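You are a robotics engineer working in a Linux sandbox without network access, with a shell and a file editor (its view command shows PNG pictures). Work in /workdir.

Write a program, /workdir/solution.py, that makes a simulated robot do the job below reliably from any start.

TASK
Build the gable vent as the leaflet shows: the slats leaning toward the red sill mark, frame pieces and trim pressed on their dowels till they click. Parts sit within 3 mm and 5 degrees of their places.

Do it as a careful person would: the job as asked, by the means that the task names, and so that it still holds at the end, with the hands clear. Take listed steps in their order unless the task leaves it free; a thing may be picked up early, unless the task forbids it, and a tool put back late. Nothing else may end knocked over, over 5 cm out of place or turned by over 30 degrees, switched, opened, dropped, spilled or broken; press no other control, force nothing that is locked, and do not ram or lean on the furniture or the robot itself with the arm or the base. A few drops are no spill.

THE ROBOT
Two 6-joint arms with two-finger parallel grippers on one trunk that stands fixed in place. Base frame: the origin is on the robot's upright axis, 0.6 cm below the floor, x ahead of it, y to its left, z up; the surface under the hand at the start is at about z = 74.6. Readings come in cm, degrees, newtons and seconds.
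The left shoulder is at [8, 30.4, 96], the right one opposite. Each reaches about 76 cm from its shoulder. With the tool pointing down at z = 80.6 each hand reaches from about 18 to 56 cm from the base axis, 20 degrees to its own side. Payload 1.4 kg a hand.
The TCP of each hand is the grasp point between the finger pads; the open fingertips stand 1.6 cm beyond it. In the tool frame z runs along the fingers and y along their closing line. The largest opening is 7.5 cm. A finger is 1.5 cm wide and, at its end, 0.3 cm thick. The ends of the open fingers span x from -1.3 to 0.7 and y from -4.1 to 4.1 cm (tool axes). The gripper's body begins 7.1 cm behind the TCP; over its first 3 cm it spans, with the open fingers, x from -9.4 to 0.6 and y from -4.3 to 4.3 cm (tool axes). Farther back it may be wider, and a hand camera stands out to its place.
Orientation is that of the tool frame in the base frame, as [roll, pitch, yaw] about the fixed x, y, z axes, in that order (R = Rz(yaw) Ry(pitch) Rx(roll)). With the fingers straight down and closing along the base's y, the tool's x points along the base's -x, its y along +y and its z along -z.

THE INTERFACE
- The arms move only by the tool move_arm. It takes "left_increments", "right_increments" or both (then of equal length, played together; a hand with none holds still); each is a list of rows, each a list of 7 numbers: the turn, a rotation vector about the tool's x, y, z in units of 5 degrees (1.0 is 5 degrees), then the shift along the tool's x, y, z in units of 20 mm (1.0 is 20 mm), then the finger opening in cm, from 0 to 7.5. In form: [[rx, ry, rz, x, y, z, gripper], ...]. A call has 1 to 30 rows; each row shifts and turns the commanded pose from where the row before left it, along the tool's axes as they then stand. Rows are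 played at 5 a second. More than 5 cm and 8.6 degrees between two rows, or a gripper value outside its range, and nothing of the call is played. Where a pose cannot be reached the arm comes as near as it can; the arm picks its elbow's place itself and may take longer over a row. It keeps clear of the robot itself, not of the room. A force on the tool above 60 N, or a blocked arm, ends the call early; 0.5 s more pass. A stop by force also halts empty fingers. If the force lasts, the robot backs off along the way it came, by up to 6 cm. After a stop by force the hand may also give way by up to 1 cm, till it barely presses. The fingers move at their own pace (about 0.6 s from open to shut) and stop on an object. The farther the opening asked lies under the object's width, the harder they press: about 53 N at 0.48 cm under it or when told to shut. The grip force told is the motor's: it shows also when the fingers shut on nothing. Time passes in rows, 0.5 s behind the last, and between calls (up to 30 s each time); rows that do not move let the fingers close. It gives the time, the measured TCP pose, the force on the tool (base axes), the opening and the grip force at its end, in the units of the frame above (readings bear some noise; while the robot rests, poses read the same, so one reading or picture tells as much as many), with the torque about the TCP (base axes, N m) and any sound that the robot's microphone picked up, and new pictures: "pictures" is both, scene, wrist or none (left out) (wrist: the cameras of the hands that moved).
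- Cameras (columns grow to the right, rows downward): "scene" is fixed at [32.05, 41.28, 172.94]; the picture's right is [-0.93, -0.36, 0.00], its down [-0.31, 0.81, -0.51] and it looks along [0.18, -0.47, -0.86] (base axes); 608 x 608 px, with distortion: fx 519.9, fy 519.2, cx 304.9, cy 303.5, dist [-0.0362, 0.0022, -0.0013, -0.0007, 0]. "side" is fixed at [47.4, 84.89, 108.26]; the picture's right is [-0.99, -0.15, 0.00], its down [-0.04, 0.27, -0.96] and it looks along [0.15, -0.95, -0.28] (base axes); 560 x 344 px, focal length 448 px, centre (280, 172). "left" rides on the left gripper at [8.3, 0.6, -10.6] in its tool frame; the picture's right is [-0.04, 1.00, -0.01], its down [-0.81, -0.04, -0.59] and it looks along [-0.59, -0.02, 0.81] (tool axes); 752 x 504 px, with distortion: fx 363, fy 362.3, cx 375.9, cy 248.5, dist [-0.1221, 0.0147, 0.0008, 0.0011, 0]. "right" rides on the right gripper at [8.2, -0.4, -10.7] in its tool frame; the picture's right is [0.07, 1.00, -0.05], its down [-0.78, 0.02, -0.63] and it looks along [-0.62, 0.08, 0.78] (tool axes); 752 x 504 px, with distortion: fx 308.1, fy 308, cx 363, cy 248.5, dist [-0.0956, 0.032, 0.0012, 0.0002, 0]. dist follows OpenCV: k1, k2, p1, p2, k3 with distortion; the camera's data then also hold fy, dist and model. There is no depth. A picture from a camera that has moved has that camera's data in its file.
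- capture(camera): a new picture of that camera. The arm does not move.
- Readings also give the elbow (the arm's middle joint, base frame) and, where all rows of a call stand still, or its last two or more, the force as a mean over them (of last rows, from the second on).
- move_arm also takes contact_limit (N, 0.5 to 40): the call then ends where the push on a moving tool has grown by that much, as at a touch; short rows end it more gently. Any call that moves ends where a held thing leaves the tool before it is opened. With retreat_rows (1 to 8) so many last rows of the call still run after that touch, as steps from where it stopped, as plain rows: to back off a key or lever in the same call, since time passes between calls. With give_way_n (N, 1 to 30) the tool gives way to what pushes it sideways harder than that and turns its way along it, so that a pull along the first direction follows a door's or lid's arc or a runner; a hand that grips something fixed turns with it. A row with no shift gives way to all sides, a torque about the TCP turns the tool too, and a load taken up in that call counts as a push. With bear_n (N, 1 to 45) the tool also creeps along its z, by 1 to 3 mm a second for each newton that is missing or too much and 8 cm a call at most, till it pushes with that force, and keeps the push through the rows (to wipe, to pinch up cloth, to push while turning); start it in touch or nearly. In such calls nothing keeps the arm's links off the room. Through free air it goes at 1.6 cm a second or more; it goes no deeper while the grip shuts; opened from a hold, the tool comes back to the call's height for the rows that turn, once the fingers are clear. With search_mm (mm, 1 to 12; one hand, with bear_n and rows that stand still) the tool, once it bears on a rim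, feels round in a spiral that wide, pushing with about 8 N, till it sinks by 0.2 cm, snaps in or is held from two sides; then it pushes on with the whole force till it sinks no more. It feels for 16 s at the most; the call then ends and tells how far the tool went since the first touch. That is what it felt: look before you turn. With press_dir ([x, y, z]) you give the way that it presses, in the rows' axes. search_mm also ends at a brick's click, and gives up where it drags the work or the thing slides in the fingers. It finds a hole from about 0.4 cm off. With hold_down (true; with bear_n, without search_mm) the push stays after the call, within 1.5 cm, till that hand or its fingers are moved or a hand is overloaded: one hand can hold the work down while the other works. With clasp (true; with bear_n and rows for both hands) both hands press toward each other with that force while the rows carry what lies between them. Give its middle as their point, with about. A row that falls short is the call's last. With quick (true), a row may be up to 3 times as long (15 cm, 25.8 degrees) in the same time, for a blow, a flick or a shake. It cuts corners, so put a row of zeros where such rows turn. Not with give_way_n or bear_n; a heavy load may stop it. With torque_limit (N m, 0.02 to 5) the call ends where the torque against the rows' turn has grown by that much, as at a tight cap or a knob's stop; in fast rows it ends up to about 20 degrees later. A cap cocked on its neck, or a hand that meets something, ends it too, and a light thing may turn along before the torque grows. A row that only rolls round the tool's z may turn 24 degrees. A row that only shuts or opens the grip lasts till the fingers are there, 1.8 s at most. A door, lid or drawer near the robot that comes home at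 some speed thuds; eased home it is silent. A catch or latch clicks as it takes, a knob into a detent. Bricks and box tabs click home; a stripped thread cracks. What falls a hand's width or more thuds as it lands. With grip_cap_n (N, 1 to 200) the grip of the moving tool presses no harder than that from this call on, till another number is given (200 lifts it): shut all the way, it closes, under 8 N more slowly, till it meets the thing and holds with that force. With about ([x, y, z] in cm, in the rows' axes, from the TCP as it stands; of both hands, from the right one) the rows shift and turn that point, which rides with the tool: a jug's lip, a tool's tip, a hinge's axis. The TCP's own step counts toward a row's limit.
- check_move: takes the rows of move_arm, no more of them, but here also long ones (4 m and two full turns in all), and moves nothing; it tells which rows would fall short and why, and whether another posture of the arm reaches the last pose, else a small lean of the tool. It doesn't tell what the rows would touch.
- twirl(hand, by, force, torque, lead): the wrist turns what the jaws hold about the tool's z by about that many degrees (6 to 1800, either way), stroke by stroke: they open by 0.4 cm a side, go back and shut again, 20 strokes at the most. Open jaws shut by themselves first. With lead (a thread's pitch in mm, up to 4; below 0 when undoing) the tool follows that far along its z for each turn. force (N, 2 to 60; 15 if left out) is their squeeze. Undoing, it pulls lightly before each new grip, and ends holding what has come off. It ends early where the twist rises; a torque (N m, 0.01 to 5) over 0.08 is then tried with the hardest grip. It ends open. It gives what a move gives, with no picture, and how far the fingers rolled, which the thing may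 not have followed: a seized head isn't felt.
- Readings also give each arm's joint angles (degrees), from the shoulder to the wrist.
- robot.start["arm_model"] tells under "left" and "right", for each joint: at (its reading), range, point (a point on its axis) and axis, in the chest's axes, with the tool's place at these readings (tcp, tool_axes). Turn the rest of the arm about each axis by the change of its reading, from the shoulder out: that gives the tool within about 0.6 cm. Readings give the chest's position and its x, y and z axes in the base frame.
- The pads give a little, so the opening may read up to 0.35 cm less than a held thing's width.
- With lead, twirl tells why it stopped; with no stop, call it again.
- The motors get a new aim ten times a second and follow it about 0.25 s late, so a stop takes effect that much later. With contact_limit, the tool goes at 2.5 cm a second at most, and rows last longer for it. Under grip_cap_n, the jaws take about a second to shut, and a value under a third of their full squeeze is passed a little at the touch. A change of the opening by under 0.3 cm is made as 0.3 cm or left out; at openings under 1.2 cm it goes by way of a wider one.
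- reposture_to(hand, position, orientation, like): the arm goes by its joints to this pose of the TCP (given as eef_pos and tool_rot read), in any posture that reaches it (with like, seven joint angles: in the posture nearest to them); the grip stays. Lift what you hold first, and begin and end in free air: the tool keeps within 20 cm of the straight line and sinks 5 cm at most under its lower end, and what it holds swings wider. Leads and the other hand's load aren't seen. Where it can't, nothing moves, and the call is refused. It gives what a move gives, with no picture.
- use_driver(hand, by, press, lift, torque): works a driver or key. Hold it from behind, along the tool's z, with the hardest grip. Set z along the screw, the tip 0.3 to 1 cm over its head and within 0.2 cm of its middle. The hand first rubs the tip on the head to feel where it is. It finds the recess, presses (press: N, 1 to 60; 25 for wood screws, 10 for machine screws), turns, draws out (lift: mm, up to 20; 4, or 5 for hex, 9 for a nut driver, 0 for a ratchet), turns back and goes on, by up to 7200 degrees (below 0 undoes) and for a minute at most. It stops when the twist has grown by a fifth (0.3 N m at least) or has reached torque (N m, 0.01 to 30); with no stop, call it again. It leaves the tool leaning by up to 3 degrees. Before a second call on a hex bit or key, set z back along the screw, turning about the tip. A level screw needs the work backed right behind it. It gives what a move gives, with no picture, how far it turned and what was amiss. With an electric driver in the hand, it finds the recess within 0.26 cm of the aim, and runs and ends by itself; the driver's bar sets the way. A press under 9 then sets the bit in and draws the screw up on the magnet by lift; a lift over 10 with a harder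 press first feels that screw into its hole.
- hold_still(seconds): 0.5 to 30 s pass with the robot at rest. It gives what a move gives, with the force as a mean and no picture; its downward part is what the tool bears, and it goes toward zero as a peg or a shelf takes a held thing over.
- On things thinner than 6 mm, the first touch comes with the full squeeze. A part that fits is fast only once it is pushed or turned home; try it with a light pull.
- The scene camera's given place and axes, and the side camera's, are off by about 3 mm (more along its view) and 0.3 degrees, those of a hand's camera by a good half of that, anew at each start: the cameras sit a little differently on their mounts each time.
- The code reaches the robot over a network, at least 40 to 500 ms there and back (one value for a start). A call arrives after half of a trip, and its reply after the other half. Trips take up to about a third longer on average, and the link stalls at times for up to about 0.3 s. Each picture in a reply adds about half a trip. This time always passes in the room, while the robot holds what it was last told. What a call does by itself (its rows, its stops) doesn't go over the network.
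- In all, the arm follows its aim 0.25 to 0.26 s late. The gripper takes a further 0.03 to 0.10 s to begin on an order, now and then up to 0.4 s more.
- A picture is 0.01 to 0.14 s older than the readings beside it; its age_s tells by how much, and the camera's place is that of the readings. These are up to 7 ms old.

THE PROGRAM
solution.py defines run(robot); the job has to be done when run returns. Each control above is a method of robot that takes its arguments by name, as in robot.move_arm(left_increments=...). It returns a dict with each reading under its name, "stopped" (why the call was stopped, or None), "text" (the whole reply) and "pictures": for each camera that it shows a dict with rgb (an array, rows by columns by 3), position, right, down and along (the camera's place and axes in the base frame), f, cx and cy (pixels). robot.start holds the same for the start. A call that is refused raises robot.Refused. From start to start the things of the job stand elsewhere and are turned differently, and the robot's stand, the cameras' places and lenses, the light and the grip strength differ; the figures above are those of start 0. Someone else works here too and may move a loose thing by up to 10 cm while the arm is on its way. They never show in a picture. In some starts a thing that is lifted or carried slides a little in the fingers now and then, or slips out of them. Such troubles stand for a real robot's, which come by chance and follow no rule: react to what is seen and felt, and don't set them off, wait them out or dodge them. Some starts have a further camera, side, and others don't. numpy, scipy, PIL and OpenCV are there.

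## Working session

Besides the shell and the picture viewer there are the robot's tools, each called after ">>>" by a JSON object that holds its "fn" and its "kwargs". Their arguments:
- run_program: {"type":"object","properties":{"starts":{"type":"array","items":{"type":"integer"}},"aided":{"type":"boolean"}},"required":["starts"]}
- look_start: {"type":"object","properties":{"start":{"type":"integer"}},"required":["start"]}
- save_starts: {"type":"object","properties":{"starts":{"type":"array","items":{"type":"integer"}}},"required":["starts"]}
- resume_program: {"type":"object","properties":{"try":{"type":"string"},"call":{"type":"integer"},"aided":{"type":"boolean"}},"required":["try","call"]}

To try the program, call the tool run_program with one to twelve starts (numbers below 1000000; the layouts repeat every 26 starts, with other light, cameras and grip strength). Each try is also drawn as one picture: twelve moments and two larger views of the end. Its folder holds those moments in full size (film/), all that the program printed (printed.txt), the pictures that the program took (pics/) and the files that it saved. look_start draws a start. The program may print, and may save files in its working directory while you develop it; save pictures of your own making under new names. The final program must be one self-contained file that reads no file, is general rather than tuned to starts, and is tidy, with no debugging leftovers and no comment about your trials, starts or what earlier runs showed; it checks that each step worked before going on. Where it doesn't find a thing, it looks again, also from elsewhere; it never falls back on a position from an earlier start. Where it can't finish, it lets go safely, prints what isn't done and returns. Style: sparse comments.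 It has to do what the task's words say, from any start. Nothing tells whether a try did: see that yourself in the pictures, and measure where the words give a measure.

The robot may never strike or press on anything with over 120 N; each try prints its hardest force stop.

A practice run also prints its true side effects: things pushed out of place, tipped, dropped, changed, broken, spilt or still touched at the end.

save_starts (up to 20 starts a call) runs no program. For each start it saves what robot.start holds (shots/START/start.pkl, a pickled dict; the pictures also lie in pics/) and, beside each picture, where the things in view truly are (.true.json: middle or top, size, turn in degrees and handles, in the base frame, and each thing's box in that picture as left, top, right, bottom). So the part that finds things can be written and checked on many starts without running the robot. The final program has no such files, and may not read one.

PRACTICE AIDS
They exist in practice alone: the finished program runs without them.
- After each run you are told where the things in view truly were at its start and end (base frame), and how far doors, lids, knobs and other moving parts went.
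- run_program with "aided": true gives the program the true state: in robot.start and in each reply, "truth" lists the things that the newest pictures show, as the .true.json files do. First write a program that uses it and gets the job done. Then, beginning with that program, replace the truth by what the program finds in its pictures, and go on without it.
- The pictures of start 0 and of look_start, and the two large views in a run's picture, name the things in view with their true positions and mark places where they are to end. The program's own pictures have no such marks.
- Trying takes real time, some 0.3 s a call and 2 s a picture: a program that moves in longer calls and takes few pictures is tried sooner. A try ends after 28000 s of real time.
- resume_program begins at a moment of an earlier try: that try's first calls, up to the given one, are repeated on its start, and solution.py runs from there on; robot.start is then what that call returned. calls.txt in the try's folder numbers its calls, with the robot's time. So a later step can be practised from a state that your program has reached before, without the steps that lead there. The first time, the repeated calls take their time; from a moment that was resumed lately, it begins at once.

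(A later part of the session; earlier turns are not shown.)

```bash
cd /workdir && cat src/h_motion.py src/i_survey.py src/e_world.py
```

```text
# ---------------------------------------------------------------- moving and looking


class Mishap(Exception):
    """A step didn't go as planned; `place` is where to look."""

    def __init__(self, what, place=None):
        super().__init__(what)
        self.place = place


class Halt(Mishap):
    """The robot ended a move early."""


class Rig:
    def __init__(self, robot):
        self.robot, self.world = robot, World(robot.start)
        self.planner, self.arms = Planner(self.world), self.world.arms
        self.reply, self.clicked = robot.start, False

    def take(self, reply):
        self.reply = reply
        self.clicked |= any(sound in str(reply.get("heard")) for sound in ("snap", "click"))
        for side, arm in self.arms.items():
            arm.q, arm.width = inverse(side, read_pose(reply, side)), reply[side + "_width"]
            arm.visit(arm.q)

    def play(self, arm, aims, rest=1, **options):
        """Sends the arm's aim through these postures, one row each unless a step is too long for that."""
        aims = [arm.aim, *(np.clip(aim, JOINT_LOW, JOINT_HIGH) for aim in aims)]
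        aims = np.vstack([arm.aim, *(joint_steps(arm.side, a, b, 4.8, 8.4) for a, b in zip(aims, aims[1:])),
                          *[aims[-1]] * rest])
        poses = forward(arm.side, aims)
        steps = between(np.eye(4), inv(poses[:-1]) @ poses[1:]) / (5, 5, 5, 2, 2, 2)
        rows = np.c_[steps.round(7), np.full(len(steps), arm.opening)].tolist()
        for k in range(0, len(rows), 30):
            self.take(self.robot.move_arm(**{arm.side + "_increments": rows[k:k + 30]}, **options))
            arm.aim = aims[:k + 31][-1]
            trouble = self.reply["stopped"] or next((v for k, v in self.reply.items() if "out of reach" in k), None)
            if trouble:
                arm.aim, arm.goal, arm.droop = arm.q, arm.q, np.zeros(6)
            for hand in self.arms.values():
                if hand.held and hand.width < hand.clasp / 2:
                    part, hand.held = hand.held, None
                    part.forget()
                    raise Mishap(f"the {part.kind} slipped out of the fingers", hand.pose[:3, 3])
            if trouble:
                raise Halt(f"the {arm.side} arm was stopped: {trouble}", arm.pose[:3, 3])

    def follow(self, arm, path):
        """Moves through free air, and learns from where the joints come to rest."""
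        arm.unsettle(False)
        self.play(arm, arm.lead(np.array(path), arm.q))
        arm.droop = np.clip(arm.droop + 0.6 * np.clip(path[-1] - arm.q, -2, 2), -4, 4)

    def push(self, arm, tools, forces, point):
        """Goes through poses while exerting these forces at a point, which is given in tool axes."""
        path = arm.solve(np.array(tools))
        gives = [arm.give(q, force, apply(forward(arm.side, q), point)) for q, force in zip(path + arm.errors[0], forces)]
        arm.unsettle(True)
        self.play(arm, arm.lead(path, arm.goal) + gives)

    def travel(self, arm, goal):
        width = arm.width if arm.held else max(arm.width, arm.opening)
        stops, safe = self.planner.route(arm, goal, width)
        other = self.world.other(arm)
        if not safe and not other.held and abs(other.q - other.rest).max() > 5:
            self.go_through(other, self.planner.route(other, other.rest, other.width)[0])
            stops, safe = self.planner.route(arm, goal, width)
        if not safe:
            raise Mishap(f"no free way for the {arm.side} arm")
        self.go_through(arm, stops)

    def go_through(self, arm, stops):
        path = []
        for a, b in zip([arm.q, *stops], stops):
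            if abs(b - a).max() > 0.3 or b is stops[-1]:
                near = b + (a - b) * min(0.5, 2.5 / (abs(b - a).max() + 1e-9))
                path += [*joint_steps(arm.side, a, near, 3.2, 7), (near + b) / 2, b]
        self.follow(arm, path)

    def glide(self, arm, tool, cm=1.0):
        path = arm.solve(line(arm.pose, tool, cm, 4))
        if slack(path).min() < min(-1, slack(arm.q) - 1):
            raise Mishap(f"out of the {arm.side} arm's reach")
        self.follow(arm, path)

    def settle(self, arm, tool, tolerance, points=((0, 0, TIP),), loose=np.zeros(3), tries=6):
        """Corrects till the points, in tool axes, are where they should be; along `loose` it matters less."""
        droop = arm.droop
        for k in range(tries + 1):
            off = apply(arm.pose, points) - apply(tool, points)
            error = norm(off - 0.6 * np.outer(off @ loose, loose)).max()
            blocked = k > 2 and error > 0.4
            if blocked:
                arm.droop = droop
            if blocked or error < tolerance or k == tries:
                return error
            self.glide(arm, tool)

    def grip(self, arm, opening):
        arm.opening = float(np.clip(opening, 0, WIDEST))
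        self.play(arm, [], 2)

    def look(self, *cameras, focus=None):
        self.take(self.robot.hold_still(seconds=0.5))
        views = [self.world.view(name, self.robot.capture(camera=name)["pictures"][name]) for name in cameras]
        self.world.study(views, focus)
        return views

    def park(self, *arms):
        for arm in arms or self.arms.values():
            if arm.held:
                self.travel(arm, arm.solve(shift(8 * Z) @ self.planner.resting_place(arm)))
            elif abs(arm.q - arm.rest).max() > 5:
                self.travel(arm, arm.rest)

    def watch(self, arm, points, normals, headroom, seen=0, postures=()):
        q, better = self.planner.viewpoint(arm, points, normals, headroom, seen, postures)
        stops, safe = ([], False) if q is None else self.planner.route(arm, q, WIDEST)
        if not safe:
            return seen
        arm.opening = WIDEST
        with contextlib.suppress(Halt):
            self.go_through(arm, stops)
        return better


# ---------------------------------------------------------------- keeping track of the things

SLANTS = unit(np.array([(-1, 0, 1.5), (0, 1, 1.5), (0, -1, 1.5), (1, 0, 1.5)]))
SEEN = 0.43
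SEARCHES = [(["frame"], 0.5), (["board"], 0.3), (["left jamb", "right jamb"], 0.56), (["slat"], 0.56), (["long trim"], 0.56),
            (["rail"], 0.56), (["short trim"], 0.56)]


def evidence(bodies, views):
    return sum((view.met.get(body, 0) for view in views for body in bodies), np.zeros((2, 2)))


def gone(bodies, views):
    met = evidence(bodies, views)
    return met[0, 1] > 25 and agreement(met) < SEEN


class Surveyor(Rig):
    surveyed = False

    def tour(self, points, count):
        """Pictures of points from all sides, so many by each free hand."""
        normals, points = np.tile(SLANTS, (len(points), 1)), np.repeat(points, len(SLANTS), 0)
        views, seen, free = [], np.zeros(len(points)), [arm for arm in self.arms.values() if not arm.held]
        for arm in free:
            own = points[:, 1] * SIDE[arm.side] > (points[:, 1] * SIDE[arm.side]).max() - 130 / len(free)
            for _ in range(count):
                seen[own] = self.watch(arm, points[own], normals[own], 15, seen[own])
                views += self.look(arm.side)
            self.park(arm)
        return views

    def find_frame(self):
        world = self.world
        for attempt in range(6):
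            for view in self.tour(self.table_points(), 1) if attempt > 3 else self.look("scene"):
                Finder(world, [view]).find(["frame"], 0.42)
            if world.frame.local is not None:
                return
            for arm in self.arms.values():
                self.travel(arm, arm.rest + (RANDOM.uniform(-35, 35), 0, 0, 0, 0, 0))
        raise Mishap("the frame is nowhere to be seen")

    def table_points(self):
        return grid(range(26, 75, 8), range(-64, 65, 8), [self.world.table + 2])

    def survey(self, near=None):
        """Looks round a place, and over the whole table if that isn't enough, for all that has no place or has left it."""
        world, views = self.world, []
        self.park()
        if world.frame.local is None:
            self.find_frame()
            views += self.look("scene") + self.tour(apply(world.frame.pose, world.frame.shape.dowels * 1.3), 1)
            world.balance_colours(views)
        else:
            views += self.look("scene")
        if near is not None:
            views += self.tour(near * (1, 1, 0) + grid((-10, 0, 10), (-10, 0, 10), [world.table + 2]), 2)
            self.take_stock(views)
        for again in (False, True):
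            if near is None and not again or any(body.local is None for body in (world.frame, *world.parts)):
                self.take_stock(views[:3] + self.tour(self.table_points(), 4))
        self.surveyed = True

    def take_stock(self, views):
        world, frame = self.world, self.world.frame
        world.balance_colours(views)
        if frame.local is not None and len(world.stack(frame)) > 1 and gone(world.stack(frame), views):
            moves = grid(*[range(-12, 13, 4)] * 2, range(-30, 31, 15))
            starts = shift(moves * (1, 1, 0)) @ frame.pose @ turn("z", moves[:, 2])
            if not any(world.trace([view], frame, starts, 0.52, (0.1, 0.1, 5), (1.5, 1.5, 0.1)) for view in views[:4]):
                raise Mishap("the vent isn't where it was")
        for body in world.known():
            if not body.fixed and not isinstance(body.parent, Arm) and len(world.stack(body)) == 1 and gone([body], views):
                body.forget()
        finder = Finder(world, views)
        world.study(views)
        for slanted in (False, True):
            for kinds, least in SEARCHES:
                if finder.find(kinds, least - 0.08 * slanted, slanted):
                    world.study(views)
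        for body in world.known():
            world.set_right(views, body)
        if frame.local is None:
            raise Mishap("the frame is nowhere to be seen")
        if world.edge is None:
            world.edge = finder.table_edge()
        world.farthest = max(world.farthest, *(apply(b.pose, b.shape.hull)[:, 0].max() + 2 for b in world.known()))

    def confirm(self, body, *cameras):
        views = self.look(*cameras, focus=body)
        grade = agreement(evidence([body], views))
        if isinstance(body.parent, Arm) and grade < SEEN + 0.08:
            hand, slips = body.parent.pose, grid((-3, -1.5, 0, 1.5, 3), range(-45, 46, 15), (0, 1.2))
            starts = hand @ shift(slips * Z) @ turn("y", slips[:, 1]) @ body.local @ shift(slips[:, :1] * Y)
            if self.world.trace(views, body, starts, max(grade + 0.14, SEEN + 0.04), (1.5, 6, 1.5), (0.6, 0.15, 0.6), hand):
                views = self.look(*cameras, focus=body)
        if agreement(evidence([body], views)) < SEEN:
            raise Mishap(f"the {body.kind} isn't where it should be", body.middle)
        if self.world.set_right(views, body):
            raise Mishap(f"the {body.kind} is the other way up", body.middle)
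        return views


# ---------------------------------------------------------------- the work table as it is believed to be

# The robot's platform, mast and shoulders, as boxes.
TRUNK = np.array([[(0, 0, 83), (16, 45, 7)], [(0, 0, 130), (4, 4, 45)], *([shoulder(side), (6.5, 6, 6)] for side in SIDE)])
SCREEN_TINT = (0.99, 1, 1.035)
SIGHTING_FLOOR = np.diag([0.05, 0.05, 0.05, 0.012, 0.012, 0.012, 0.001]) ** 2


class Sighting:
    """What one picture tells about one body's pose relative to the camera."""

    def __init__(self, world, view, body, fit):
        self.world, self.view, self.body, self.size = world, view, body, world.size
        self.quality, self.count, self.relative = fit.quality, fit.count, inv(view.pose) @ fit.pose
        axes = np.eye(7)
        axes[:6, :6] = spread(1, 1, fit.pose)
        info, pull = 1.5 * axes.T @ fit.info @ axes, 1.5 * axes.T @ fit.pull
        soften = np.linalg.inv(np.eye(7) + info @ SIGHTING_FLOOR)
        values, vectors = np.linalg.eigh(soften @ info)
        values = np.sqrt(np.maximum(values, 1e-6))
        self.scale, self.residual = (vectors * values).T, vectors.T @ soften @ pull / values

    def __call__(self):
        camera, pose = self.view.camera, self.body.pose
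        J = spread(1, 1, pose).T @ (self.body.jacobian(pose[:3, 3]) - camera.jacobian(pose[:3, 3]))
        off = np.r_[between(np.eye(4), inv(pose) @ camera.pose @ self.relative), self.size - self.world.size]
        return self.scale @ np.vstack([J, self.world.rows[0]]), self.residual + self.scale @ off


class World:
    def __init__(self, start):
        self.belief, self.size, self.table, self.shapes = Belief(), 1.02, 74.5, {}
        self.rows = self.belief.enrol(np.diag([0.04, 1.0]), self.correct)
        self.correct(np.zeros(2))
        self.arms = {side: Arm(self.belief, side, start) for side in SIDE}
        self.overhead = Placed(self.belief)
        self.overhead.put(View(start["pictures"]["scene"]).pose, 0.3, (0.3, 0.3, 0.6))
        self.bodies = [Body(self.belief, kind, self.shapes) for kind, count in KIT.items() for _ in range(count)]
        # The arms stay short of what may stand behind the farthest thing of the kit.
        self.edge, self.farthest, self.gains = None, 62, {}
        self.frame, self.boards, self.parts = self.bodies[0], self.bodies[1:3], self.bodies[3:]

    def correct(self, step):
        self.size, self.table = self.size + step[0], self.table + step[1]
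        self.shapes.update({kind: shape.scaled(self.size) for kind, shape in SHAPES.items()})

    def known(self, *but):
        return [body for body in self.bodies if body.local is not None and body not in but]

    def stack(self, body):
        return [body, *(b for b in self.known() if b.parent is body)]

    def other(self, arm):
        return self.arms[OTHER[arm.side]]

    def seat_pose(self, seat):
        return self.frame.pose @ seat.local(self.size)

    def over_frame(self, part):
        return (abs(apply(inv(self.frame.pose) @ part.pose, part.shape.hull)) < self.frame.shape.half - 1)[:, :2].all(1).any()

    def inland(self, points):
        """How far points lie behind the table's near edge."""
        return points[..., :2] @ self.edge[:2] - self.edge[2]

    def lay_flat(self, body):
        """Takes in that a body lies on the table."""
        def measure():
            J, up = body.jacobian(body.middle), body.pose[:3, 2]
            half = body.shape.half[2]
            H = np.array([J[0], J[1], J[5] - self.rows[1] - half * self.rows[0]])
            z = np.array([np.degrees(up[1]), -np.degrees(up[0]), self.table + half - body.middle[2]])
            return H / 0.02, z / 0.02
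        self.belief.learn([measure])

    def view(self, name, picture):
        view = View(picture)
        view.arm = self.arms.get(name)
        view.camera = view.arm.camera if view.arm else self.overhead
        view.pose, view.q = view.camera.pose, view.arm and view.arm.q
        view.gain = self.gains.get(view.camera, 1)
        for arm in self.arms.values():
            block(view, arm.hulls(), 5 if arm is view.arm else 2)
        return view

    def balance_colours(self, views):
        """Takes each camera's colour cast out, going by the frame's grey screen."""
        points, others = apply(self.frame.pose, self.frame.shape.patches[0][1] * self.frame.shape.half), self.known(self.frame)
        for camera in {view.camera for view in views} - set(self.gains):
            own = [view for view in views if view.camera is camera]
            greys = np.vstack([lookup(view.rgb, view.project(points))[view.sees(points, others)] for view in own])
            if len(greys) > 8:
                self.gains[camera] = np.clip(np.median(greys[:, 1:2] / (greys + 0.1), 0) * SCREEN_TINT, 0.8, 1.25)
                for view in own:
                    view.gain = self.gains[camera]

    def together(self, body, anchor):
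        root, vent = self.belief.root(body.jacobian(body.middle) - anchor.jacobian(body.middle)), self.stack(self.frame)
        return (body in vent) == (anchor in vent) and np.linalg.norm(root[:3]) / 20 + np.linalg.norm(root[3:]) < 0.3

    def study(self, views, focus=None):
        """Matches the bodies to each picture, group by rigid group, then the one in focus to all pictures at once."""
        for view in views:
            if view.arm:
                view.arm.visit(view.q)
            view.pose, view.met = view.camera.pose, {}
            still = {body: body.at(body.pose) for body in self.known()}
            shown = {body: outline(view, thing, [t for t in still.values() if t is not thing], 7)[2].sum()
                     for body, thing in still.items() if body is not focus}
            waiting = sorted((body for body in shown if shown[body] >= 12), key=shown.get, reverse=True)
            while waiting:
                groups = [[b for b in waiting if self.together(b, anchor)] for anchor in waiting[:4]]
                group = max(groups, key=lambda bodies: sum(map(shown.get, bodies)))
                waiting = [body for body in waiting if body not in group]
                self.sight([view], group)
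        if focus:
            self.sight(views, [focus], focus.parent is not self.frame)
        for arm in self.arms.values():
            arm.visit(arm.q)

    def sight(self, views, group, restless=False):
        pivot = np.mean([body.middle for body in group], 0)
        roots = [self.belief.root(group[0].jacobian(pivot) - view.camera.jacobian(pivot)) for view in views]
        root = np.hstack([max(roots, key=np.linalg.norm), spread(0.1, 0.04)])
        things, others = [b.at(b.pose) for b in group], [b.at(b.pose) for b in self.known(*group)]
        whole, sightings = None, []
        for widen in (0.9, 4):
            if whole is None or whole.quality < (0.65 if restless else 0.45):
                draws = int(np.clip(1500 * np.linalg.norm(root[:3]) * widen, 300, 9000))
                fit = Fit(views, things, others, root * widen, pivot, draws=draws)
                whole = fit if whole is None or fit.quality > whole.quality + 0.08 else whole
        things = [t.at(whole.motion @ t.pose) for t in things]
        for view, (body, thing) in itertools.product(views, zip(group, things)):
            fit = Fit([view], [thing], things + others, spread(0.4, 0.08), draws=0, rounds=1, fine=True)
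            view.met[body] = fit.met
            if min(whole.quality, fit.quality) > 0.36 and fit.count >= 12:
                sightings.append(Sighting(self, view, body, fit))
        surprises = [self.belief.surprise(*sighting()) for sighting in sightings if sighting.quality > 0.5]
        if restless and max(surprises, default=0) > 6:
            group[0].doubt(3, 0.5)
        elif group[0] in self.stack(self.frame) and whole.count > 100 and min(surprises, default=0) > 5:
            self.frame.doubt((0, 0, 3), (1, 1, 0))
        sightings = [sighting for sighting in sightings if self.belief.surprise(*sighting()) < 9]
        if sightings:
            self.belief.learn(sightings)
        for view in views:
            view.pose = view.camera.pose

    def trace(self, views, body, starts, least, degrees, cm, axes=None):
        """Seeks a body and what rides on it from each of several starting poses, and tells whether it was found."""
        group = self.stack(body)
        others, root = [b.at(b.pose) for b in self.known(*group)], spread(degrees, cm, axes)
        fits = [Fit(views, [b.at(pose @ inv(body.pose) @ b.pose) for b in group], others, root, spacing=9) for pose in starts]
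        best = max(fits, key=lambda fit: fit.quality * fit.count / (fit.count + 15))
        if best.quality > least:
            body.put(best.pose, np.divide(degrees, 5), np.divide(cm, 5), body.parent, axes)
        return best.quality > least

    def set_right(self, views, part):
        """Turns a part's believed pose over if its dowels show on the other side, and tells whether it did."""
        others = [b.at(b.pose) for b in self.known(part)]
        for view in views if len(part.shape.dowels) == 2 and not part.fixed else ():
            if part in view.met and agreement(view.met[part]) > 0.5:
                for_it, against = (joinery(view, part.at(pose), others) for pose in part.pose @ turn("x", (0, 180)))
                part.right_way_up = min(part.right_way_up + for_it - against, 1.5)
        if part.right_way_up > -0.15:
            return False
        part.put(part.pose @ turn("x", 180), 1, 0.1, part.parent)
        part.right_way_up *= -1
        return True

    def clearance(self, points, radii, things):
        """For each cloud of balls, its gap to the bounds of the work space, then to each thing; 3 cm at most."""
        radii = np.broadcast_to(radii, points.shape[:-1])
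        gaps = np.full((len(points), len(things) + 1), 3.0)
        floor = np.minimum(np.minimum(points[..., 2] - self.table, self.farthest - points[..., 0]) - radii, 3)
        close = points[..., 0] < 27
        floor[close] = np.minimum(floor[close], box_distance(points[close], TRUNK) - radii[close] - 1.5)
        gaps[:, 0] = floor.min(1)
        low, high = (points - radii[..., None]).min(1) - 3, (points + radii[..., None]).max(1) + 3
        for k, thing in enumerate(things, 1):
            pose, solids = thing.pose, thing.shape.solids
            corners = apply(pose, (solids[:, None, 0] + CORNERS * solids[:, None, 1]).reshape(-1, 3))
            clouds = np.flatnonzero(((low < corners.max(0)) & (high > corners.min(0))).all(1))
            i, j = np.nonzero(points[clouds, :, 2] - radii[clouds] < corners[:, 2].max() + 3)
            i = clouds[i]
            local = apply(inv(pose), points[i, j])
            near = (abs(local) - (abs(solids[:, 0]) + solids[:, 1]).max(0)).max(1) - radii[i, j] < 3
            np.minimum.at(gaps[:, k], i[near], box_distance(local[near], solids) - radii[i, j][near])
        return gaps

    def hand_clearance(self, tools, width, things):
        return self.clearance(hand_points(tools, width), HAND_SKIN[:, 3], things)
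```

```bash
cd /workdir && cat src/b_shapes.py && cat dev.py hook.py t_r.py && sed -n 240,258p src/g_plan.py
```

```text
# ---------------------------------------------------------------- the kit, at its nominal size

FRAME, WINDOW, WINDOW_DEPTH = (10.99, 14.0, 0.555), (6.95, 10.61), 0.82
SILL_MARK = (2.335, 12.845, 13.81)
JAMB, RAIL, SLAT = (1.12, 12.625, 2.325), (0.928, 6.854, 2.325), (0.36, 7.36, 2.5)
LONG_TRIM, SHORT_TRIM, BEAD = (1.86, 13.56, 0.725), (1.86, 6.395, 0.725), (0.37, 0.25)
BOARD, SIGN = (12.61, 14.95, 0.374), (4.62, 0.24, 1.95)
JAMB_DOWEL, RAIL_DOWEL, JAMB_INSET = (8.32, 9.37), (4.21, 11.71), 0.288
DOWEL_RADIUS, DOWEL_HEIGHT, DOWEL_CHAMFER, HOLE_RADIUS = 0.35, 1.0, 0.12, 0.384
SLOT_PITCH, SLOT_DEPTH, SLOT_HALF, SLOT_FLARE, LEAN = 4.024, 0.58, 0.503, 0.178, 35.0
KIT = {"frame": 1, "board": 2, "left jamb": 1, "right jamb": 1, "rail": 2, "slat": 5, "long trim": 2, "short trim": 2}
CORNERS = grid((-1, 1), (-1, 1), (-1, 1))


class Shape:
    """The boxes that a thing fills and the edges that it shows. x runs across it, y along it, z up."""

    def __init__(self, material, half, flips=""):
        self.material, self.half = material, np.array(half, float)
        self.flips = np.array([np.eye(4)] + [turn(axis, 180) for axis in flips])
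        self.boxes, self.dowels, self.holes, self.samples = [], [], [], []
        # Which material shows where, in units of half, and what share of it is enough.
        self.patches = [(material, grid((-0.7, 0, 0.7), np.linspace(-0.92, 0.92, 9), (-0.6, 0.6)), 0.85)]

    def edge(self, a, b, face=(0, 0, 0), other_face=(0, 0, 0), weight=1.0):
        a, b = np.array(a, float), np.array(b, float)
        length = norm(b - a)
        n = max(1, int(length / 0.25))
        self.samples.append([[*(a + t * (b - a)), *((b - a) / n), *face, *other_face, weight, min(t, 1 - t) * length]
                             for t in (np.arange(n) + 0.5) / n])

    def box(self, centre, half, skip=lambda middle: False, coloured=True):
        centre, half = np.array(centre, float), np.array(half, float)
        self.boxes.append([centre, half])
        for k, s, t in itertools.product(range(3), (-1, 1), (-1, 1)):
            along, u, v = np.roll(np.eye(3), -k, 0)
            middle = s * u + t * v
            if not skip(middle):
                ends = (centre + (middle + end * along) * half for end in (-1, 1))
                self.edge(*ends, -s * u * coloured, -t * v * coloured)

    def hole(self, centre):
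        self.holes.append(centre)
        self.samples.append([[*(centre + HOLE_RADIUS * out), *(np.cross(Z, out) * 0.2), *out, 0, 0, 0, 2.5, 0.08]
                             for out in turn("z", range(0, 360, 30))[:, :3, 0]])

    def finish(self):
        s, self.lines = np.vstack(self.samples), np.concatenate([[k] * len(run) for k, run in enumerate(self.samples)])
        self.points, self.steps, self.faces = s[:, :3], s[:, 3:6], s[:, 6:12].reshape(-1, 2, 3)
        self.weights, self.room = s[:, 12], s[:, 13]
        self.boxes = np.array(self.boxes)
        self.dowels, self.holes = (np.reshape(p, (-1, 3)) for p in (self.dowels, self.holes))
        a = np.radians(np.arange(0, 360, 15))
        rings = [(DOWEL_RADIUS, 0), (DOWEL_RADIUS, DOWEL_HEIGHT - 2 * DOWEL_CHAMFER),
                 (DOWEL_RADIUS - DOWEL_CHAMFER, DOWEL_HEIGHT)]
        self.dowel_rings = np.array([np.c_[r * np.cos(a), r * np.sin(a), 0 * a + z] for r, z in rings])
        pin = np.array([DOWEL_RADIUS, DOWEL_RADIUS, DOWEL_HEIGHT / 2])
        self.solids = np.array([*self.boxes, *([p + pin * Z, pin] for p in self.dowels)])
        skin = grid(*(np.linspace(-1, 1, int(h / 0.7) + 2) for h in self.half))
        self.hull = np.vstack([skin[(abs(skin) == 1).sum(1) > 1] * self.half, self.dowels + DOWEL_HEIGHT * Z])
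        return self

    def scaled(self, size):
        shape = copy.copy(self)
        for name in ("half", "points", "steps", "room", "boxes", "dowels", "holes", "dowel_rings", "solids", "hull"):
            setattr(shape, name, getattr(self, name) * size)
        return shape


def frame_shape():
    (w, l, t), (ww, wl), (mark, inner, outer) = FRAME, WINDOW, SILL_MARK
    s = Shape("pine", FRAME)
    s.box((0, 0, 0), FRAME)
    s.boxes = [[(0, 0, -WINDOW_DEPTH / 2), (ww, wl, t - WINDOW_DEPTH / 2)]]
    for k in (-1, 1):
        s.boxes += [[(k * (w + ww) / 2, 0, 0), ((w - ww) / 2, l, t)], [(0, k * (l + wl) / 2, 0), (ww, (l - wl) / 2, t)]]
        for a, b, out in (((k * ww, -wl), (k * ww, wl), k * X), ((-ww, k * wl), (ww, k * wl), k * Y)):
            s.edge((*a, t), (*b, t), out)
            s.edge((*a, t - WINDOW_DEPTH), (*b, t - WINDOW_DEPTH), weight=0.3)
        s.dowels += [(k * x, j * y, t) for x, y in (JAMB_DOWEL, RAIL_DOWEL) for j in (-1, 1)]
        s.edge((k * mark, -inner, t), (k * mark, -outer, t), k * X, weight=2)
    s.edge((-mark, -inner, t), (mark, -inner, t), Y, weight=2)
    s.patches = [("screen", grid(np.linspace(-0.8, 0.8, 4) * ww, np.linspace(-0.85, 0.85, 6) * wl, [0]) / FRAME, 0.7),
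                 ("red", grid(np.linspace(-0.9, 0.9, 12) * mark, [-(inner + outer) / 2], [t]) / FRAME, 0.4)]
    return s.finish()


def jamb_shape(inward):
    t, l, h = JAMB
    s = Shape("pine", JAMB)
    s.box((0, 0, 0), JAMB, skip=lambda m: m[0] == inward and m[2] != 0)
    x, floor, slope, back = inward * t, inward * (t - SLOT_DEPTH), np.tan(np.radians(LEAN)), -inward * X
    top, bottom = [-l], [-l]
    for y in SLOT_PITCH * np.arange(-2, 3):
        for k in (-1, 1):
            wall = y + k * SLOT_HALF
            top.append(wall - h * slope + k * SLOT_FLARE)
            bottom.append(wall + h * slope)
            s.edge((x, bottom[-1], -h), (x, wall - (h - 0.8) * slope, h - 0.8), k * Y)
            s.edge((x, top[-1], h), (floor, top[-1], h), k * Y)
        s.edge((floor, top[-2], h), (floor, top[-1], h), back)
    for ends, z in ((top + [l], h), (bottom + [l], -h)):
        for a, b in zip(ends[::2], ends[1::2]):
            s.edge((x, a, z), (x, b, z), back, -np.sign(z) * Z)
    for k in (-1, 1):
        s.dowels.append((-inward * JAMB_INSET, k * JAMB_DOWEL[1], h))
        s.hole((-inward * JAMB_INSET, k * JAMB_DOWEL[1], -h))
    return s.finish()


def rail_shape():
    s = Shape("pine", RAIL, "z")
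    s.box((0, 0, 0), RAIL)
    for k in (-1, 1):
        s.dowels.append((0, k * RAIL_DOWEL[0], RAIL[2]))
        s.hole((0, k * RAIL_DOWEL[0], -RAIL[2]))
    return s.finish()


def slat_shape():
    s = Shape("cedar", SLAT, "zxy")
    s.box((0, 0, 0), SLAT)
    return s.finish()


def trim_shape(half, hole):
    (w, l, h), inner, bead = half, half[0] - BEAD[0], BEAD[1]
    s = Shape("white", half, "z")
    s.box((0, 0, -bead / 2), (w, l, h - bead / 2), skip=lambda m: m[2] == 1)
    for k in (-1, 1):
        s.boxes.append([(k * (w + inner) / 2, 0, h - bead / 2), ((w - inner) / 2, l, bead / 2)])
        s.edge((k * w, -l, h), (k * w, l, h), -k * X, -Z)
        s.edge((-inner, k * l, h - bead), (inner, k * l, h - bead), -k * Y, -Z)
    for z, k in itertools.product((-h, h - bead), (-1, 1)):
        s.hole((0, k * hole, z))
    return s.finish()


def board_shape():
    s = Shape("green", BOARD)
    s.box((0, 0, 0), BOARD)
    s.box((0, BOARD[1] - SIGN[1], BOARD[2] + SIGN[2]), SIGN, coloured=False)
    s.patches = [("green", grid(*[np.linspace(-0.93, 0.93, 9)] * 2, [1]), 0.3)]
    return s.finish()


SHAPES = {"frame": frame_shape(), "board": board_shape(), "left jamb": jamb_shape(1), "right jamb": jamb_shape(-1),
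          "rail": rail_shape(), "slat": slat_shape(), "long trim": trim_shape(LONG_TRIM, JAMB_DOWEL[1]),
          "short trim": trim_shape(SHORT_TRIM, RAIL_DOWEL[0])}


class Seat:
    """A part's place on the frame, whose sill is at -y."""

    def __init__(self, name, kind, place, attitude=np.eye(4)):
        self.name, self.kind, self.place, self.attitude, self.part = name, kind, np.array(place), attitude, None

    def local(self, size):
        return shift(self.place * size) @ self.attitude


def leaflet():
    low, high = FRAME[2] + JAMB[2], FRAME[2] + 2 * JAMB[2] + LONG_TRIM[2]
    across, sides, ends = turn("z", 90), (("left", -1), ("right", 1)), (("head", 1), ("sill", -1))
    return [*(Seat(f"{n} jamb", f"{n} jamb", (k * (JAMB_DOWEL[0] - JAMB_INSET), 0, low)) for n, k in sides),
            *(Seat(f"{n} rail", "rail", (0, k * RAIL_DOWEL[1], low), across) for n, k in ends),
            *(Seat(f"slat {k + 3}", "slat", (0, k * SLOT_PITCH, low), turn("x", LEAN) @ across) for k in range(2, -3, -1)),
            *(Seat(f"{n} trim", "long trim", (k * JAMB_DOWEL[0], 0, high)) for n, k in sides),
            *(Seat(f"{n} trim", "short trim", (0, k * RAIL_DOWEL[1], high), across) for n, k in ends)]


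class Thing:
    def __init__(self, kind, shape, pose):
        self.kind, self.shape, self.pose = kind, shape, pose

    @property
    def middle(self):
        return self.pose[:3, 3]

    def at(self, pose):
        return Thing(self.kind, self.shape, pose)


def box_distance(points, solids):
    out = abs(points[..., None, :] - solids[:, 0]) - solids[:, 1]
    return (norm(np.maximum(out, 0)) + np.minimum(out.max(-1), 0)).min(-1)


import pickle,time,os
np.set_printoptions(precision=2,suppress=True,linewidth=200)
REC=open('rec.pkl','wb');LOG=open('log.txt','w');DEPTH_=[0];CALLS=[0];T0=time.time()
import builtins
def log(*a): builtins.print(f'{CALLS[0]:3d}'+' '*DEPTH_[0],*a,file=LOG,flush=True)
def brief(a):
    if isinstance(a,Arm): return a.side[0].upper()
    if isinstance(a,Body): return f'{a.kind}@{np.round(a.middle).astype(int) if a.local is not None else None}'
    if isinstance(a,Seat): return '>'+a.name
    if isinstance(a,Grasp): return f'G({a.arm.side[0]} c{a.cost:.1f} {a.x.round(1)})'
    if isinstance(a,(float,np.floating)): return f'{a:.2f}'
    if isinstance(a,(bool,np.bool_,str)): return str(a)
    if isinstance(a,tuple): return ' '.join(map(brief,a))
    return ''
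def trace(cls,*names):
    for n in names:
        if not hasattr(cls,n): continue
        def w(self,*a,_f=getattr(cls,n),_n=n,**k):
            if cls is not Planner: log(_n,brief(a))
            DEPTH_[0]+=1;t=time.process_time()
            try: r=_f(self,*a,**k)
            except Mishap as e:
                if not hasattr(e,'told'): log('MISHAP',e);e.told=1
                raise
            finally: DEPTH_[0]-=1
            if cls is Planner: log(_n,brief(a),'->',brief(r),f'{time.process_time()-t:.1f}s')
            return r
        setattr(cls,n,w)
_gi=Grasp.__init__
def gi(self,arm,handle,x,cost): _gi(self,arm,handle,x,cost);self.x=x
Grasp.__init__=gi
def overlay(v,things):
    im=v.rgb[...,::-1].copy();cv2.drawContours(im,cv2.findContours(v.blocked,1,1)[0],-1,(120,0,0),1)
    for t in things:
        col={'left jamb':(255,0,0),'right jamb':(0,0,255),'rail':(255,0,255),'slat':(0,255,0),'frame':(255,255,0),'board':(0,255,255)}.get(t.kind,(255,100,0))
        for p in v.project(outline(v,t,[o for o in things if o is not t],6)[0]): cv2.circle(im,tuple(np.rint(p*16).astype(int).tolist()),9,col,-1,cv2.LINE_AA,4)
    return im
_st=World.study;os.makedirs('ov',exist_ok=True)
def st(self,views,focus=None):
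    l0=focus and focus.local;_st(self,views,focus)
    for v in views:
        n=v.arm.side[0] if v.arm else 's'
        log('see',n,' '.join(f'{b.kind[:2].upper() if b is focus else b.kind[:2]}{q*100:.0f}/{c:.0f}' for b,(q,c) in ((b,(agreement(m),m[0,1])) for b,m in v.met.items()) if c>100 or q<.45 and c>30 or b is focus or b.kind=='frame'),between(np.eye(4),inv(l0)@focus.local) if focus and v is views[-1] else '')
        cv2.imwrite(f'ov/{CALLS[0]:03d}{n}.jpg',overlay(v,[b.at(b.pose) for b in self.known()]))
World.study=st
class Spy:
    def __init__(s,robot): s.r=robot;s.start=robot.start;s.Refused=robot.Refused;s.truth=robot.start.get('truth');s.keys=set(robot.start)|{'left_mean force','right_mean force'}
    def __getattr__(s,n):
        if n[0]=='_': raise AttributeError(n)
        def f(**k):
            r=getattr(s.r,n)(**k);CALLS[0]+=1
            pickle.dump((CALLS[0],n,k,{a:b for a,b in r.items() if a!='pictures'}),REC);REC.flush()
            if n=='capture': s.truth=r.get('truth')
            for key in r:
                if key not in s.keys and key!='taken' and 'allow a turn' not in key or key=='stopped' and r[key]: log('!!',key,':',str(r[key])[:200])
            return r
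        return f
trace(Planner,'frame_grasp')
trace(Job,*[n for n in vars(Job) if n[0]!='_' and n not in('withdraw','slide','let_go','check','occupant','persist','build','secure','insert','oversee')])
trace(Surveyor,'survey','take_stock')
def report(w):
    import sys;sys.path.insert(0,'/workdir');import dv,tr
    T,sz=dv.from_truth(tr.truth(int(os.getcwd().split('start')[-1])%26));o='';ft=[x for x in T if x.kind=='frame'][0];off=w.frame.middle-ft.middle
    for b in w.bodies:
        if b.local is None: o+=f' [{b.kind} NONE]';continue
        x=min((x for x in T if x.kind==b.kind),key=lambda x:norm(x.middle-b.middle),default=b)
        d=norm(x.middle+off-b.middle);a=min(apart(b.pose@f,x.pose)[1] for f in b.shape.flips)
        o+=f' {b.kind[:2]}{b.grade*100:.0f}'+(f'({d:.1f},{a:.0f}/{getattr(x,"tilt",0):.0f})' if d>.7 or abs(a-getattr(x,"tilt",0))>4 else '')
    return f'sz{w.size-sz:+.3f} off{off} edge{w.edge}'+o
def true_of(job,kind,near):
    N={'screened back frame':'frame','cedar slat':'slat','frame rail':'rail'}
    T=[t for t in job.robot.truth or [] if N.get(t['name'],t['name'])==kind]
    t=min(T,key=lambda t:norm(np.array(t['centre'])-near),default=None)
    return t and (t['centre'],t['yaw'],t['tilt'])
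def checkpoint(job,name):
    r,job.robot=job.robot,None;pickle.dump(job,open(f'ck_{CALLS[0]}.pkl','wb'));job.robot=r;log('CHECKPOINT',name)
class _P(pickle.Pickler):
    def persistent_id(s,o):
        if isinstance(o,type) and globals().get(o.__name__) is o and o.__module__==Job.__module__: return o.__name__
class _U(pickle.Unpickler):
    def persistent_load(s,n): return globals()[n]
def checkpoint(job,name,*extra):
    r,job.robot=job.robot,None;_P(open(f'ck_{CALLS[0]}.pkl','wb')).dump((job,*extra));job.robot=r;log('CHECKPOINT',name)
def restore(robot,f):
    job,*extra=_U(open(f,'rb')).load();job.robot=Spy(robot);return (job,*extra)
_se=Rig.settle
def se(self,*a,**k):
    c=CALLS[0];e=_se(self,*a,**k);log(f'settle {e:.2f}/{a[2]} in {CALLS[0]-c}');return e
Rig.settle=se
_he=Fitting.heights
def he(self):
    import sys;log('offs' if sys._getframe(1).f_code.co_name=='insert' else 'felt',*self.offsets());return _he(self)
Fitting.heights=he
def guarded(f):
    def g(robot):
        try: f(robot)
        except Exception:
            import traceback;log('CRASH',traceback.format_exc()[-700:])
    return g
_fi=Job.persist
def fi(self,*a):
    if self.world.edge is not None: checkpoint(self,a[0].name)
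    _fi(self,*a)
    if a: log('truth',true_of(self,a[0].kind,a[0].part.middle),true_of(self,'frame',0))
Job.persist=fi
_bf=Job.bring_frame
def bf(self):
    if not hasattr(self,'rep'): self.rep=1;log(report(self.world));checkpoint(self,'surveyed')
    _bf(self);f=self.world.frame;log('FRAME',f'{f.middle[0]:.0f},{f.middle[1]:.0f},{heading(f.pose[:2,0]):.0f}')
Job.bring_frame=bf
_sg=Planner.seating
def sg(self,*a):
    import sys;r=_sg(self,*a)
    if sys._getframe(1).f_code.co_name=='get_ready' or r[0]>NO: log(f'seating {r[0]:.1f} rel {r[2]}')
    return r
Planner.seating=sg
_tr=World.trace
def tr_(self,v,b,*a):
    l=b.local;r=_tr(self,v,b,*a);log('TRACE',r,between(np.eye(4),inv(l)@b.local));return r
World.trace=tr_
_fd=Finder.find
def fd(self,*a):
    k=self.world.known();r=_fd(self,*a)
    if self.world.edge is not None:
        for b in self.world.known(*k): log('found',brief(b),f'{b.grade:.2f}',b.pose[2,:3])
    return r
Finder.find=fd
def print(*a):
    if not isinstance(a[0],Mishap): log('PRINT',*a)
_run=run
@guarded
def run(robot):
    _run(Spy(robot));import resource;log(f'END {time.time()-T0:.0f}s {time.process_time():.0f}cpu MB',resource.getrusage(0).ru_maxrss//1024)
import zlib,io
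os.makedirs('st',exist_ok=True);_IN=[0]
def dumper(cls,n):
    f=getattr(cls,n)
    def w(self,*a,**k):
        if not _IN[0]:
            for arm in self.arms.values(): arm.lens.rgb=arm.lens.light=arm.lens.slopes=None
            r,p,self.robot,self.reply=self.robot,self.reply,None,None;b=io.BytesIO();_P(b).dump((self,n,a));self.robot,self.reply=r,p
            open(f'st/{CALLS[0]:04d}.z','wb').write(zlib.compress(b.getvalue(),1))
        _IN[0]+=1
        try: return f(self,*a,**k)
        finally: _IN[0]-=1
    setattr(cls,n,w)
dumper(Job,'check');dumper(Surveyor,'confirm')
@guarded
def run(robot):
    job,=restore(robot,open('/workdir/resume.txt').read().strip());job.planner=Planner(job.world)
    if not job.seats[0].part: job.bring_frame()
    for seat in job.seats:
        if not seat.part: job.persist(seat)
    job.park();log('END')
        """The arm and the pose of its shut fingers that bear on a point with the least twist in the wrist."""
        world, options = self.world, []

        def unpack(x):
            tools = turn("x", x[:, 0]) @ turn("y", x[:, 1]) @ turn("z", x[:, 2]) @ DOWN
            tips = apply(tools, FINGERTIPS)
            weights = np.exp((tips[..., 2].min(1, keepdims=True) - tips[..., 2]) / 0.03)
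            return shift(point - np.einsum("nk,nkj->nj", weights / weights.sum(1, keepdims=True), tips)) @ tools

        for arm in world.arms.values():
            def cheap(x):
                q = arm.solve_roughly(unpack(x))
                give = arm.give(q + arm.errors[0], -newtons * Z, apply(inv(arm.base), point))
                return (strain(q) + strain(arm.solve_roughly(shift(3 * Z) @ unpack(x))) + abs(q[:, 5]) / 200
                        + 8 * np.log1p(((give / (25, 25, 25, 4, 4, 4)) ** 2).sum(1)))

            def dear(x):
                return crowding(world.hand_clearance(shift(0.5 * Z) @ unpack(x), 0, world.known()))
```

```bash
cd /workdir && sed -n 200,222p src/g_plan.py && cat src/d_arm.py
```

```text
        low, high = handle.bounds(0)
        low[GAP] = high[GAP] = 1.0
        x, costs = search(lambda x: handle.insecurity(x) + np.minimum(reach(x), 15), room, low, high, share=500, rounds=0)
        index = varied(x, np.minimum(costs, NO - 1), 70)
        x, costs, takes = x[index], costs[index], handle.tools(x[index])
        hands = rough_hand(takes, handle.opening(x))
        pairs = np.array([shortage(ball_gap(hand, hands), 0.9, 4) for hand in rough_hand(grips, width)])
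        pairs += np.add.outer(grip_costs, costs)
        first, second = np.unravel_index(np.argsort(pairs, axis=None)[:120], pairs.shape)
        wrists = [apply(T, [[-4.4, 0, -22]])[:, 0] for T in (grips[first], takes[second])]
        left = unit(wrists[0] - wrists[1]) * SIDE[giver.side]
        ahead = unit(np.cross(left, wrists[0] + wrists[1]))
        level = shift(0 * left)
        level[:, :3, :3] = np.stack([ahead, left, np.cross(ahead, left)], 1)

        def unpack(y):
            k = y[:, 0].astype(int)
            poses = shift(y[:, 1:4]) @ turn("z", y[:, 4]) @ turn("x", y[:, 5]) @ turn("y", y[:, 6]) @ level[k]
            return k, poses, giver.solve_roughly(poses @ grips[first[k]]), taker.solve_roughly(poses @ takes[second[k]])

        def cheap(y):
            k, poses, giving, taking = unpack(y)
            backed = [arm.solve_roughly(poses @ grip @ shift(-6 * Z))
# ---------------------------------------------------------------- what is believed


class Belief:
    """One Gaussian over all that is uncertain. Each owner keeps its own mean and takes corrections to it."""

    def __init__(self, size=180):
        self.cov, self.owners, self.spare = np.zeros((size, size)), [], np.eye(size)

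    def enrol(self, root, correct):
        rows, self.spare = self.spare[:len(root)], self.spare[len(root):]
        self.owners.append((rows, correct))
        self.renew(rows, root)
        return rows

    def renew(self, rows, root, keep=0.0):
        fade = 1 + (keep - 1) * rows.sum(0)
        self.cov = self.cov * np.outer(fade, fade) + rows.T @ root @ root.T @ rows

    def root(self, J):
        values, vectors = np.linalg.eigh(J @ self.cov @ J.T)
        return vectors * np.sqrt(np.maximum(values, 0))

    def surprise(self, H, z):
        return np.sqrt(z @ np.linalg.solve(H @ self.cov @ H.T + np.eye(len(z)), z))

    def learn(self, measures):
        """Each measure is a function that gives a Jacobian and a residual, both scaled to unit noise."""
        total = np.zeros(len(self.cov))
        for _ in range(2):
            H, z = map(np.concatenate, zip(*(measure() for measure in measures)))
            gain = np.linalg.solve(H @ self.cov @ H.T + np.eye(len(z)), H @ self.cov).T
            step = gain @ (z + H @ total) - total
            total += step
            for rows, correct in self.owners:
                correct(rows @ step)
        self.cov = self.cov - gain @ H @ self.cov
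        self.cov = (self.cov + self.cov.T) / 2


class Placed:
    """Something whose pose is believed. It rides on its parent, if it has one."""

    def __init__(self, belief):
        self.belief, self.parent, self.local = belief, None, None
        self.rows = belief.enrol(np.zeros((6, 6)), self.correct)

    def correct(self, step):
        if self.local is not None:
            self.local = self.local @ twist(step)

    @property
    def pose(self):
        return self.parent.pose @ self.local if self.parent else self.local

    def jacobian(self, pivot):
        own = carry(self.pose, pivot) @ self.rows
        return own + self.parent.jacobian(pivot) if self.parent else own

    def put(self, pose, degrees, cm, parent=None, axes=None):
        self.parent, self.local = parent, inv(parent.pose) @ pose if parent else pose
        self.doubt(degrees, cm, axes, keep=0)

    def forget(self):
        self.parent = self.local = None

    def doubt(self, degrees, cm, axes=None, keep=1):
        relative = np.eye(4) if axes is None else inv(self.pose) @ axes
        self.belief.renew(self.rows, carry(relative, np.zeros(3)) @ spread(degrees, cm), keep)


class Body(Placed, Thing):
    def __init__(self, belief, kind, shapes):
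        super().__init__(belief)
        self.kind, self.shapes, self.fixed, self.right_way_up = kind, shapes, False, 0.0

    @property
    def shape(self):
        return self.shapes[self.kind]


# ---------------------------------------------------------------- one arm

# A finger's sections: tool z, tool x of its back edge, thickness.
FINGER = np.array([(1.6, -0.5, 0.3), (-0.6, -2.6, 0.7), (-1.8, -3.8, 1.1), (-3.2, -5.2, 1.8), (-4.5, -7.0, 2.6),
                   (-5.3, -9.4, 2.9), (-7.1, -9.4, 2.9)])
FINGER_FRONT, TIP, WIDEST = 0.68, 1.6, 7.5
FINGERTIPS = grid((FINGER[0, 1], FINGER_FRONT), (-FINGER[0, 2], FINGER[0, 2]), [TIP])
PALM = grid((-9.4, FINGER_FRONT), (-5, 5), (-9.2, -6.4))
# Balls round the gripper's motor, the camera and its boom: tool x, y, z and radius.
HAND_BALLS = np.array([(-4.4, 0, -11, 3.6), (-4.4, 0, -14, 3.6), (-4.4, 0, -17, 4.0), (8.8, 0, -11.6, 1.5),
                       (6.5, 0, -11.6, 0.9), (4.5, 0, -11.6, 0.9), (2.5, 0, -11.6, 0.9), (0.5, 0, -11.6, 0.9)])
LIMBS = [(1, grid([0], [0], (20, 26.4))), (2, grid((2, 7, 12, 17, 21, 24.5), [0], [6])),
         (3, np.array([(0, 0, -5), (5, 0, -7.4)]))]
LIMB_RADIUS = 4.5
# A joint trails its aim by up to FRICTION; that lag builds up by STICKING times the joint's own motion.
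FRICTION = np.array([0.26, 0.74, 0.37, 0.43, 0.46, 0.32])
STICKING = np.array([1.2, 4.5, 2.6, 1.8, 2.3, 1.6])
STIFFNESS = np.array([1.3, 1.3, 1.3, 0.26, 0.2, 0.2])
WANDER = np.array([0.13, 0.09, 0.11, 0.18, 0.18, 0.18])


def read_pose(reply, side):
    T = shift(reply[side + "_eef_pos"])
    T[:3, :3] = Rotation.from_euler("xyz", reply[side + "_tool_rot"], degrees=True).as_matrix()
    return T


def hand_hulls(width):
    hulls = [PALM]
    for k, pair in itertools.product((-1, 1), zip(FINGER, FINGER[1:])):
        hulls.append(np.vstack([grid((back, FINGER_FRONT), (k * width / 2, k * (width / 2 + thick)), [z])
                                for z, back, thick in pair]))
    return hulls


def hand_skin():
    """Balls over the shut hand: x, y, z, radius, and the way along y that each goes as the hand opens."""
    balls = [(*ball, 0) for ball in HAND_BALLS]
    balls += [(x, y, -7.4, 1.3, 0) for x, y in grid(np.linspace(-8.8, 0, 5), np.linspace(-4.2, 4.2, 5))]
    for z in (1.6, 1.0, 0.3, -0.6, -1.8, -3.2, -4.5, -5.4):
        back, thick = (np.interp(-z, -FINGER[:, 0], FINGER[:, k]) for k in (1, 2))
        for x, y, k in grid(np.linspace(back, FINGER_FRONT, 3 if z > 0 else 5), (0, thick), (-1, 1)):
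            balls.append((x, k * y, z, 0, k))
    return np.array(balls)


HAND_SKIN = hand_skin()


def hand_points(tool, width):
    return apply(tool, HAND_SKIN[:, :3] + np.multiply.outer(width, HAND_SKIN[:, 4:] * Y) / 2)


class Arm:
    """Readings and aim of one arm, and how its true pose differs from the one that is read."""

    def __init__(self, belief, side, start):
        self.belief, self.side, self.held, self.touching = belief, side, None, False
        self.q = self.aim = self.goal = self.visited = inverse(side, read_pose(start, side))
        self.width, self.opening, self.clasp = start[side + "_width"], WIDEST, 0.0
        self.droop, self.lag = np.zeros((2, 6))
        self.home = forward(side, self.q)[:3, 3]
        # Rows: joint offsets, twist of the base, sag per N m, backlash, what varies from posture to posture.
        self.errors = np.zeros((5, 6))
        self.errors[2:4] = (0, 0.05, 0.06, 0.21, 0.31, 0), (0, -0.08, -0.26, 0.11, 0.16, 0)
        root = np.diag(np.ravel([(0.3, 0.3, 0.3, 1.9, 1.6, 2.6), (0.65, 0.65, 0.45, 0.28, 0.28, 0.28),
                                 (0, 0.02, 0.03, 0.1, 0.1, 0.1), (0, 0.15, 0.13, 0.13, 0.1, 0.1), WANDER]))
        root[9:12, :6] = -screws(side, self.q, self.home)[3:] @ root[:6, :6]
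        self.rows = belief.enrol(root, self.correct)
        self.correct(np.zeros(30))
        self.lens, self.camera = View(start["pictures"][side]), Placed(belief)
        self.camera.put(self.pose @ inv(read_pose(start, side)) @ self.lens.pose, 0.12, 0.15, self)
        block(self.lens, [apply(read_pose(start, side), hull) for hull in hand_hulls(WIDEST)], 8)
        self.rest = np.array([20.0 * SIDE[side], -35, 20, -45, 0, 0])

    def correct(self, step):
        self.errors += step.reshape(5, 6)
        self.base = twist(self.errors[1], self.home)
        self.pose = self.tool(self.visited)

    def visit(self, q):
        """Pictures are from now on taken as made in this posture."""
        keep = np.exp(-norm(q - self.visited) / 25 - 0.005)
        self.belief.renew(self.rows[24:], np.diag(WANDER) * np.sqrt(1 - keep ** 2), keep)
        self.visited = q
        self.correct(np.r_[np.zeros(24), (keep - 1) * self.errors[4]])

    def unsettle(self, touching):
        """A touch, and the end of one, bends the links a little."""
        if touching or self.touching:
            self.belief.renew(self.rows[24:], np.diag(WANDER) * (1 + touching), 0.3)
            self.correct(np.r_[np.zeros(24), -0.7 * self.errors[4]])
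        self.touching = touching

    def offsets(self, q):
        load = own_load(self.side, q)
        return self.errors[0] + self.errors[2] * load + self.errors[3] * np.tanh(load / 0.1) + self.errors[4]

    def tool(self, q):
        return self.base @ forward(self.side, q + self.offsets(q))

    def solve(self, tool):
        q = true = inverse(self.side, inv(self.base) @ tool)
        for _ in range(3):
            q = true - self.offsets(q)
        return q

    def solve_roughly(self, tool):
        return inverse(self.side, inv(self.base) @ tool) - self.errors[0]

    def jacobian(self, pivot):
        load = own_load(self.side, self.visited)
        joints = screws(self.side, self.visited + self.errors[0], apply(inv(self.base), pivot))
        parts = [joints, carry(shift(self.home), pivot), joints * load, joints * np.tanh(load / 0.1), joints]
        return np.hstack(parts) @ self.rows

    def limbs(self, q):
        """Centres of the balls round the upper arm, the forearm and the wrist."""
        joints = links(self.side, q + self.errors[0])
        return np.concatenate([apply(self.base @ joints[k], centres) for k, centres in LIMBS], -2)

    def hulls(self):
        ball = unit(np.vstack([CORNERS, np.eye(3), -np.eye(3)])) * 1.12
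        return ([apply(self.pose, hull) for hull in hand_hulls(self.width)]
                + [apply(self.pose, b[:3] + b[3] * ball) for b in HAND_BALLS]
                + [centre + LIMB_RADIUS * ball for centre in self.limbs(self.q)])

    def give(self, q, force, point):
        """How far beyond q the joints are to be aimed for the hand to exert a force at a point."""
        return np.degrees(force @ screws(self.side, q, point)[..., 3:, :]) / 100 / STIFFNESS

    def weight(self, q):
        if not self.held:
            return 0
        newtons = 0.0045 * 8 * self.held.shape.boxes[:, 1].prod(1).sum()
        return self.give(q, newtons * Z, (forward(self.side, q) @ self.held.local)[..., :3, 3])

    def lead(self, path, start):
        """The aims that take the joints along a path in spite of friction and load."""
        lags, self.goal = [], path[-1]
        for step in np.diff([start, *path], axis=0):
            self.lag = np.clip(self.lag + STICKING * step, -FRICTION, FRICTION)
            lags.append(self.lag)
        return path + self.droop + self.weight(path) + lags


def block(view, hulls, margin):
    for hull in hulls:
        if ((hull - view.eye) @ view.pose[:3, 2]).min() > 1:
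            shape = cv2.convexHull(view.project(hull).astype(np.int32))
            cv2.fillConvexPoly(view.blocked, shape, 1)
            cv2.polylines(view.blocked, [shape], True, 1, 2 * margin)
```

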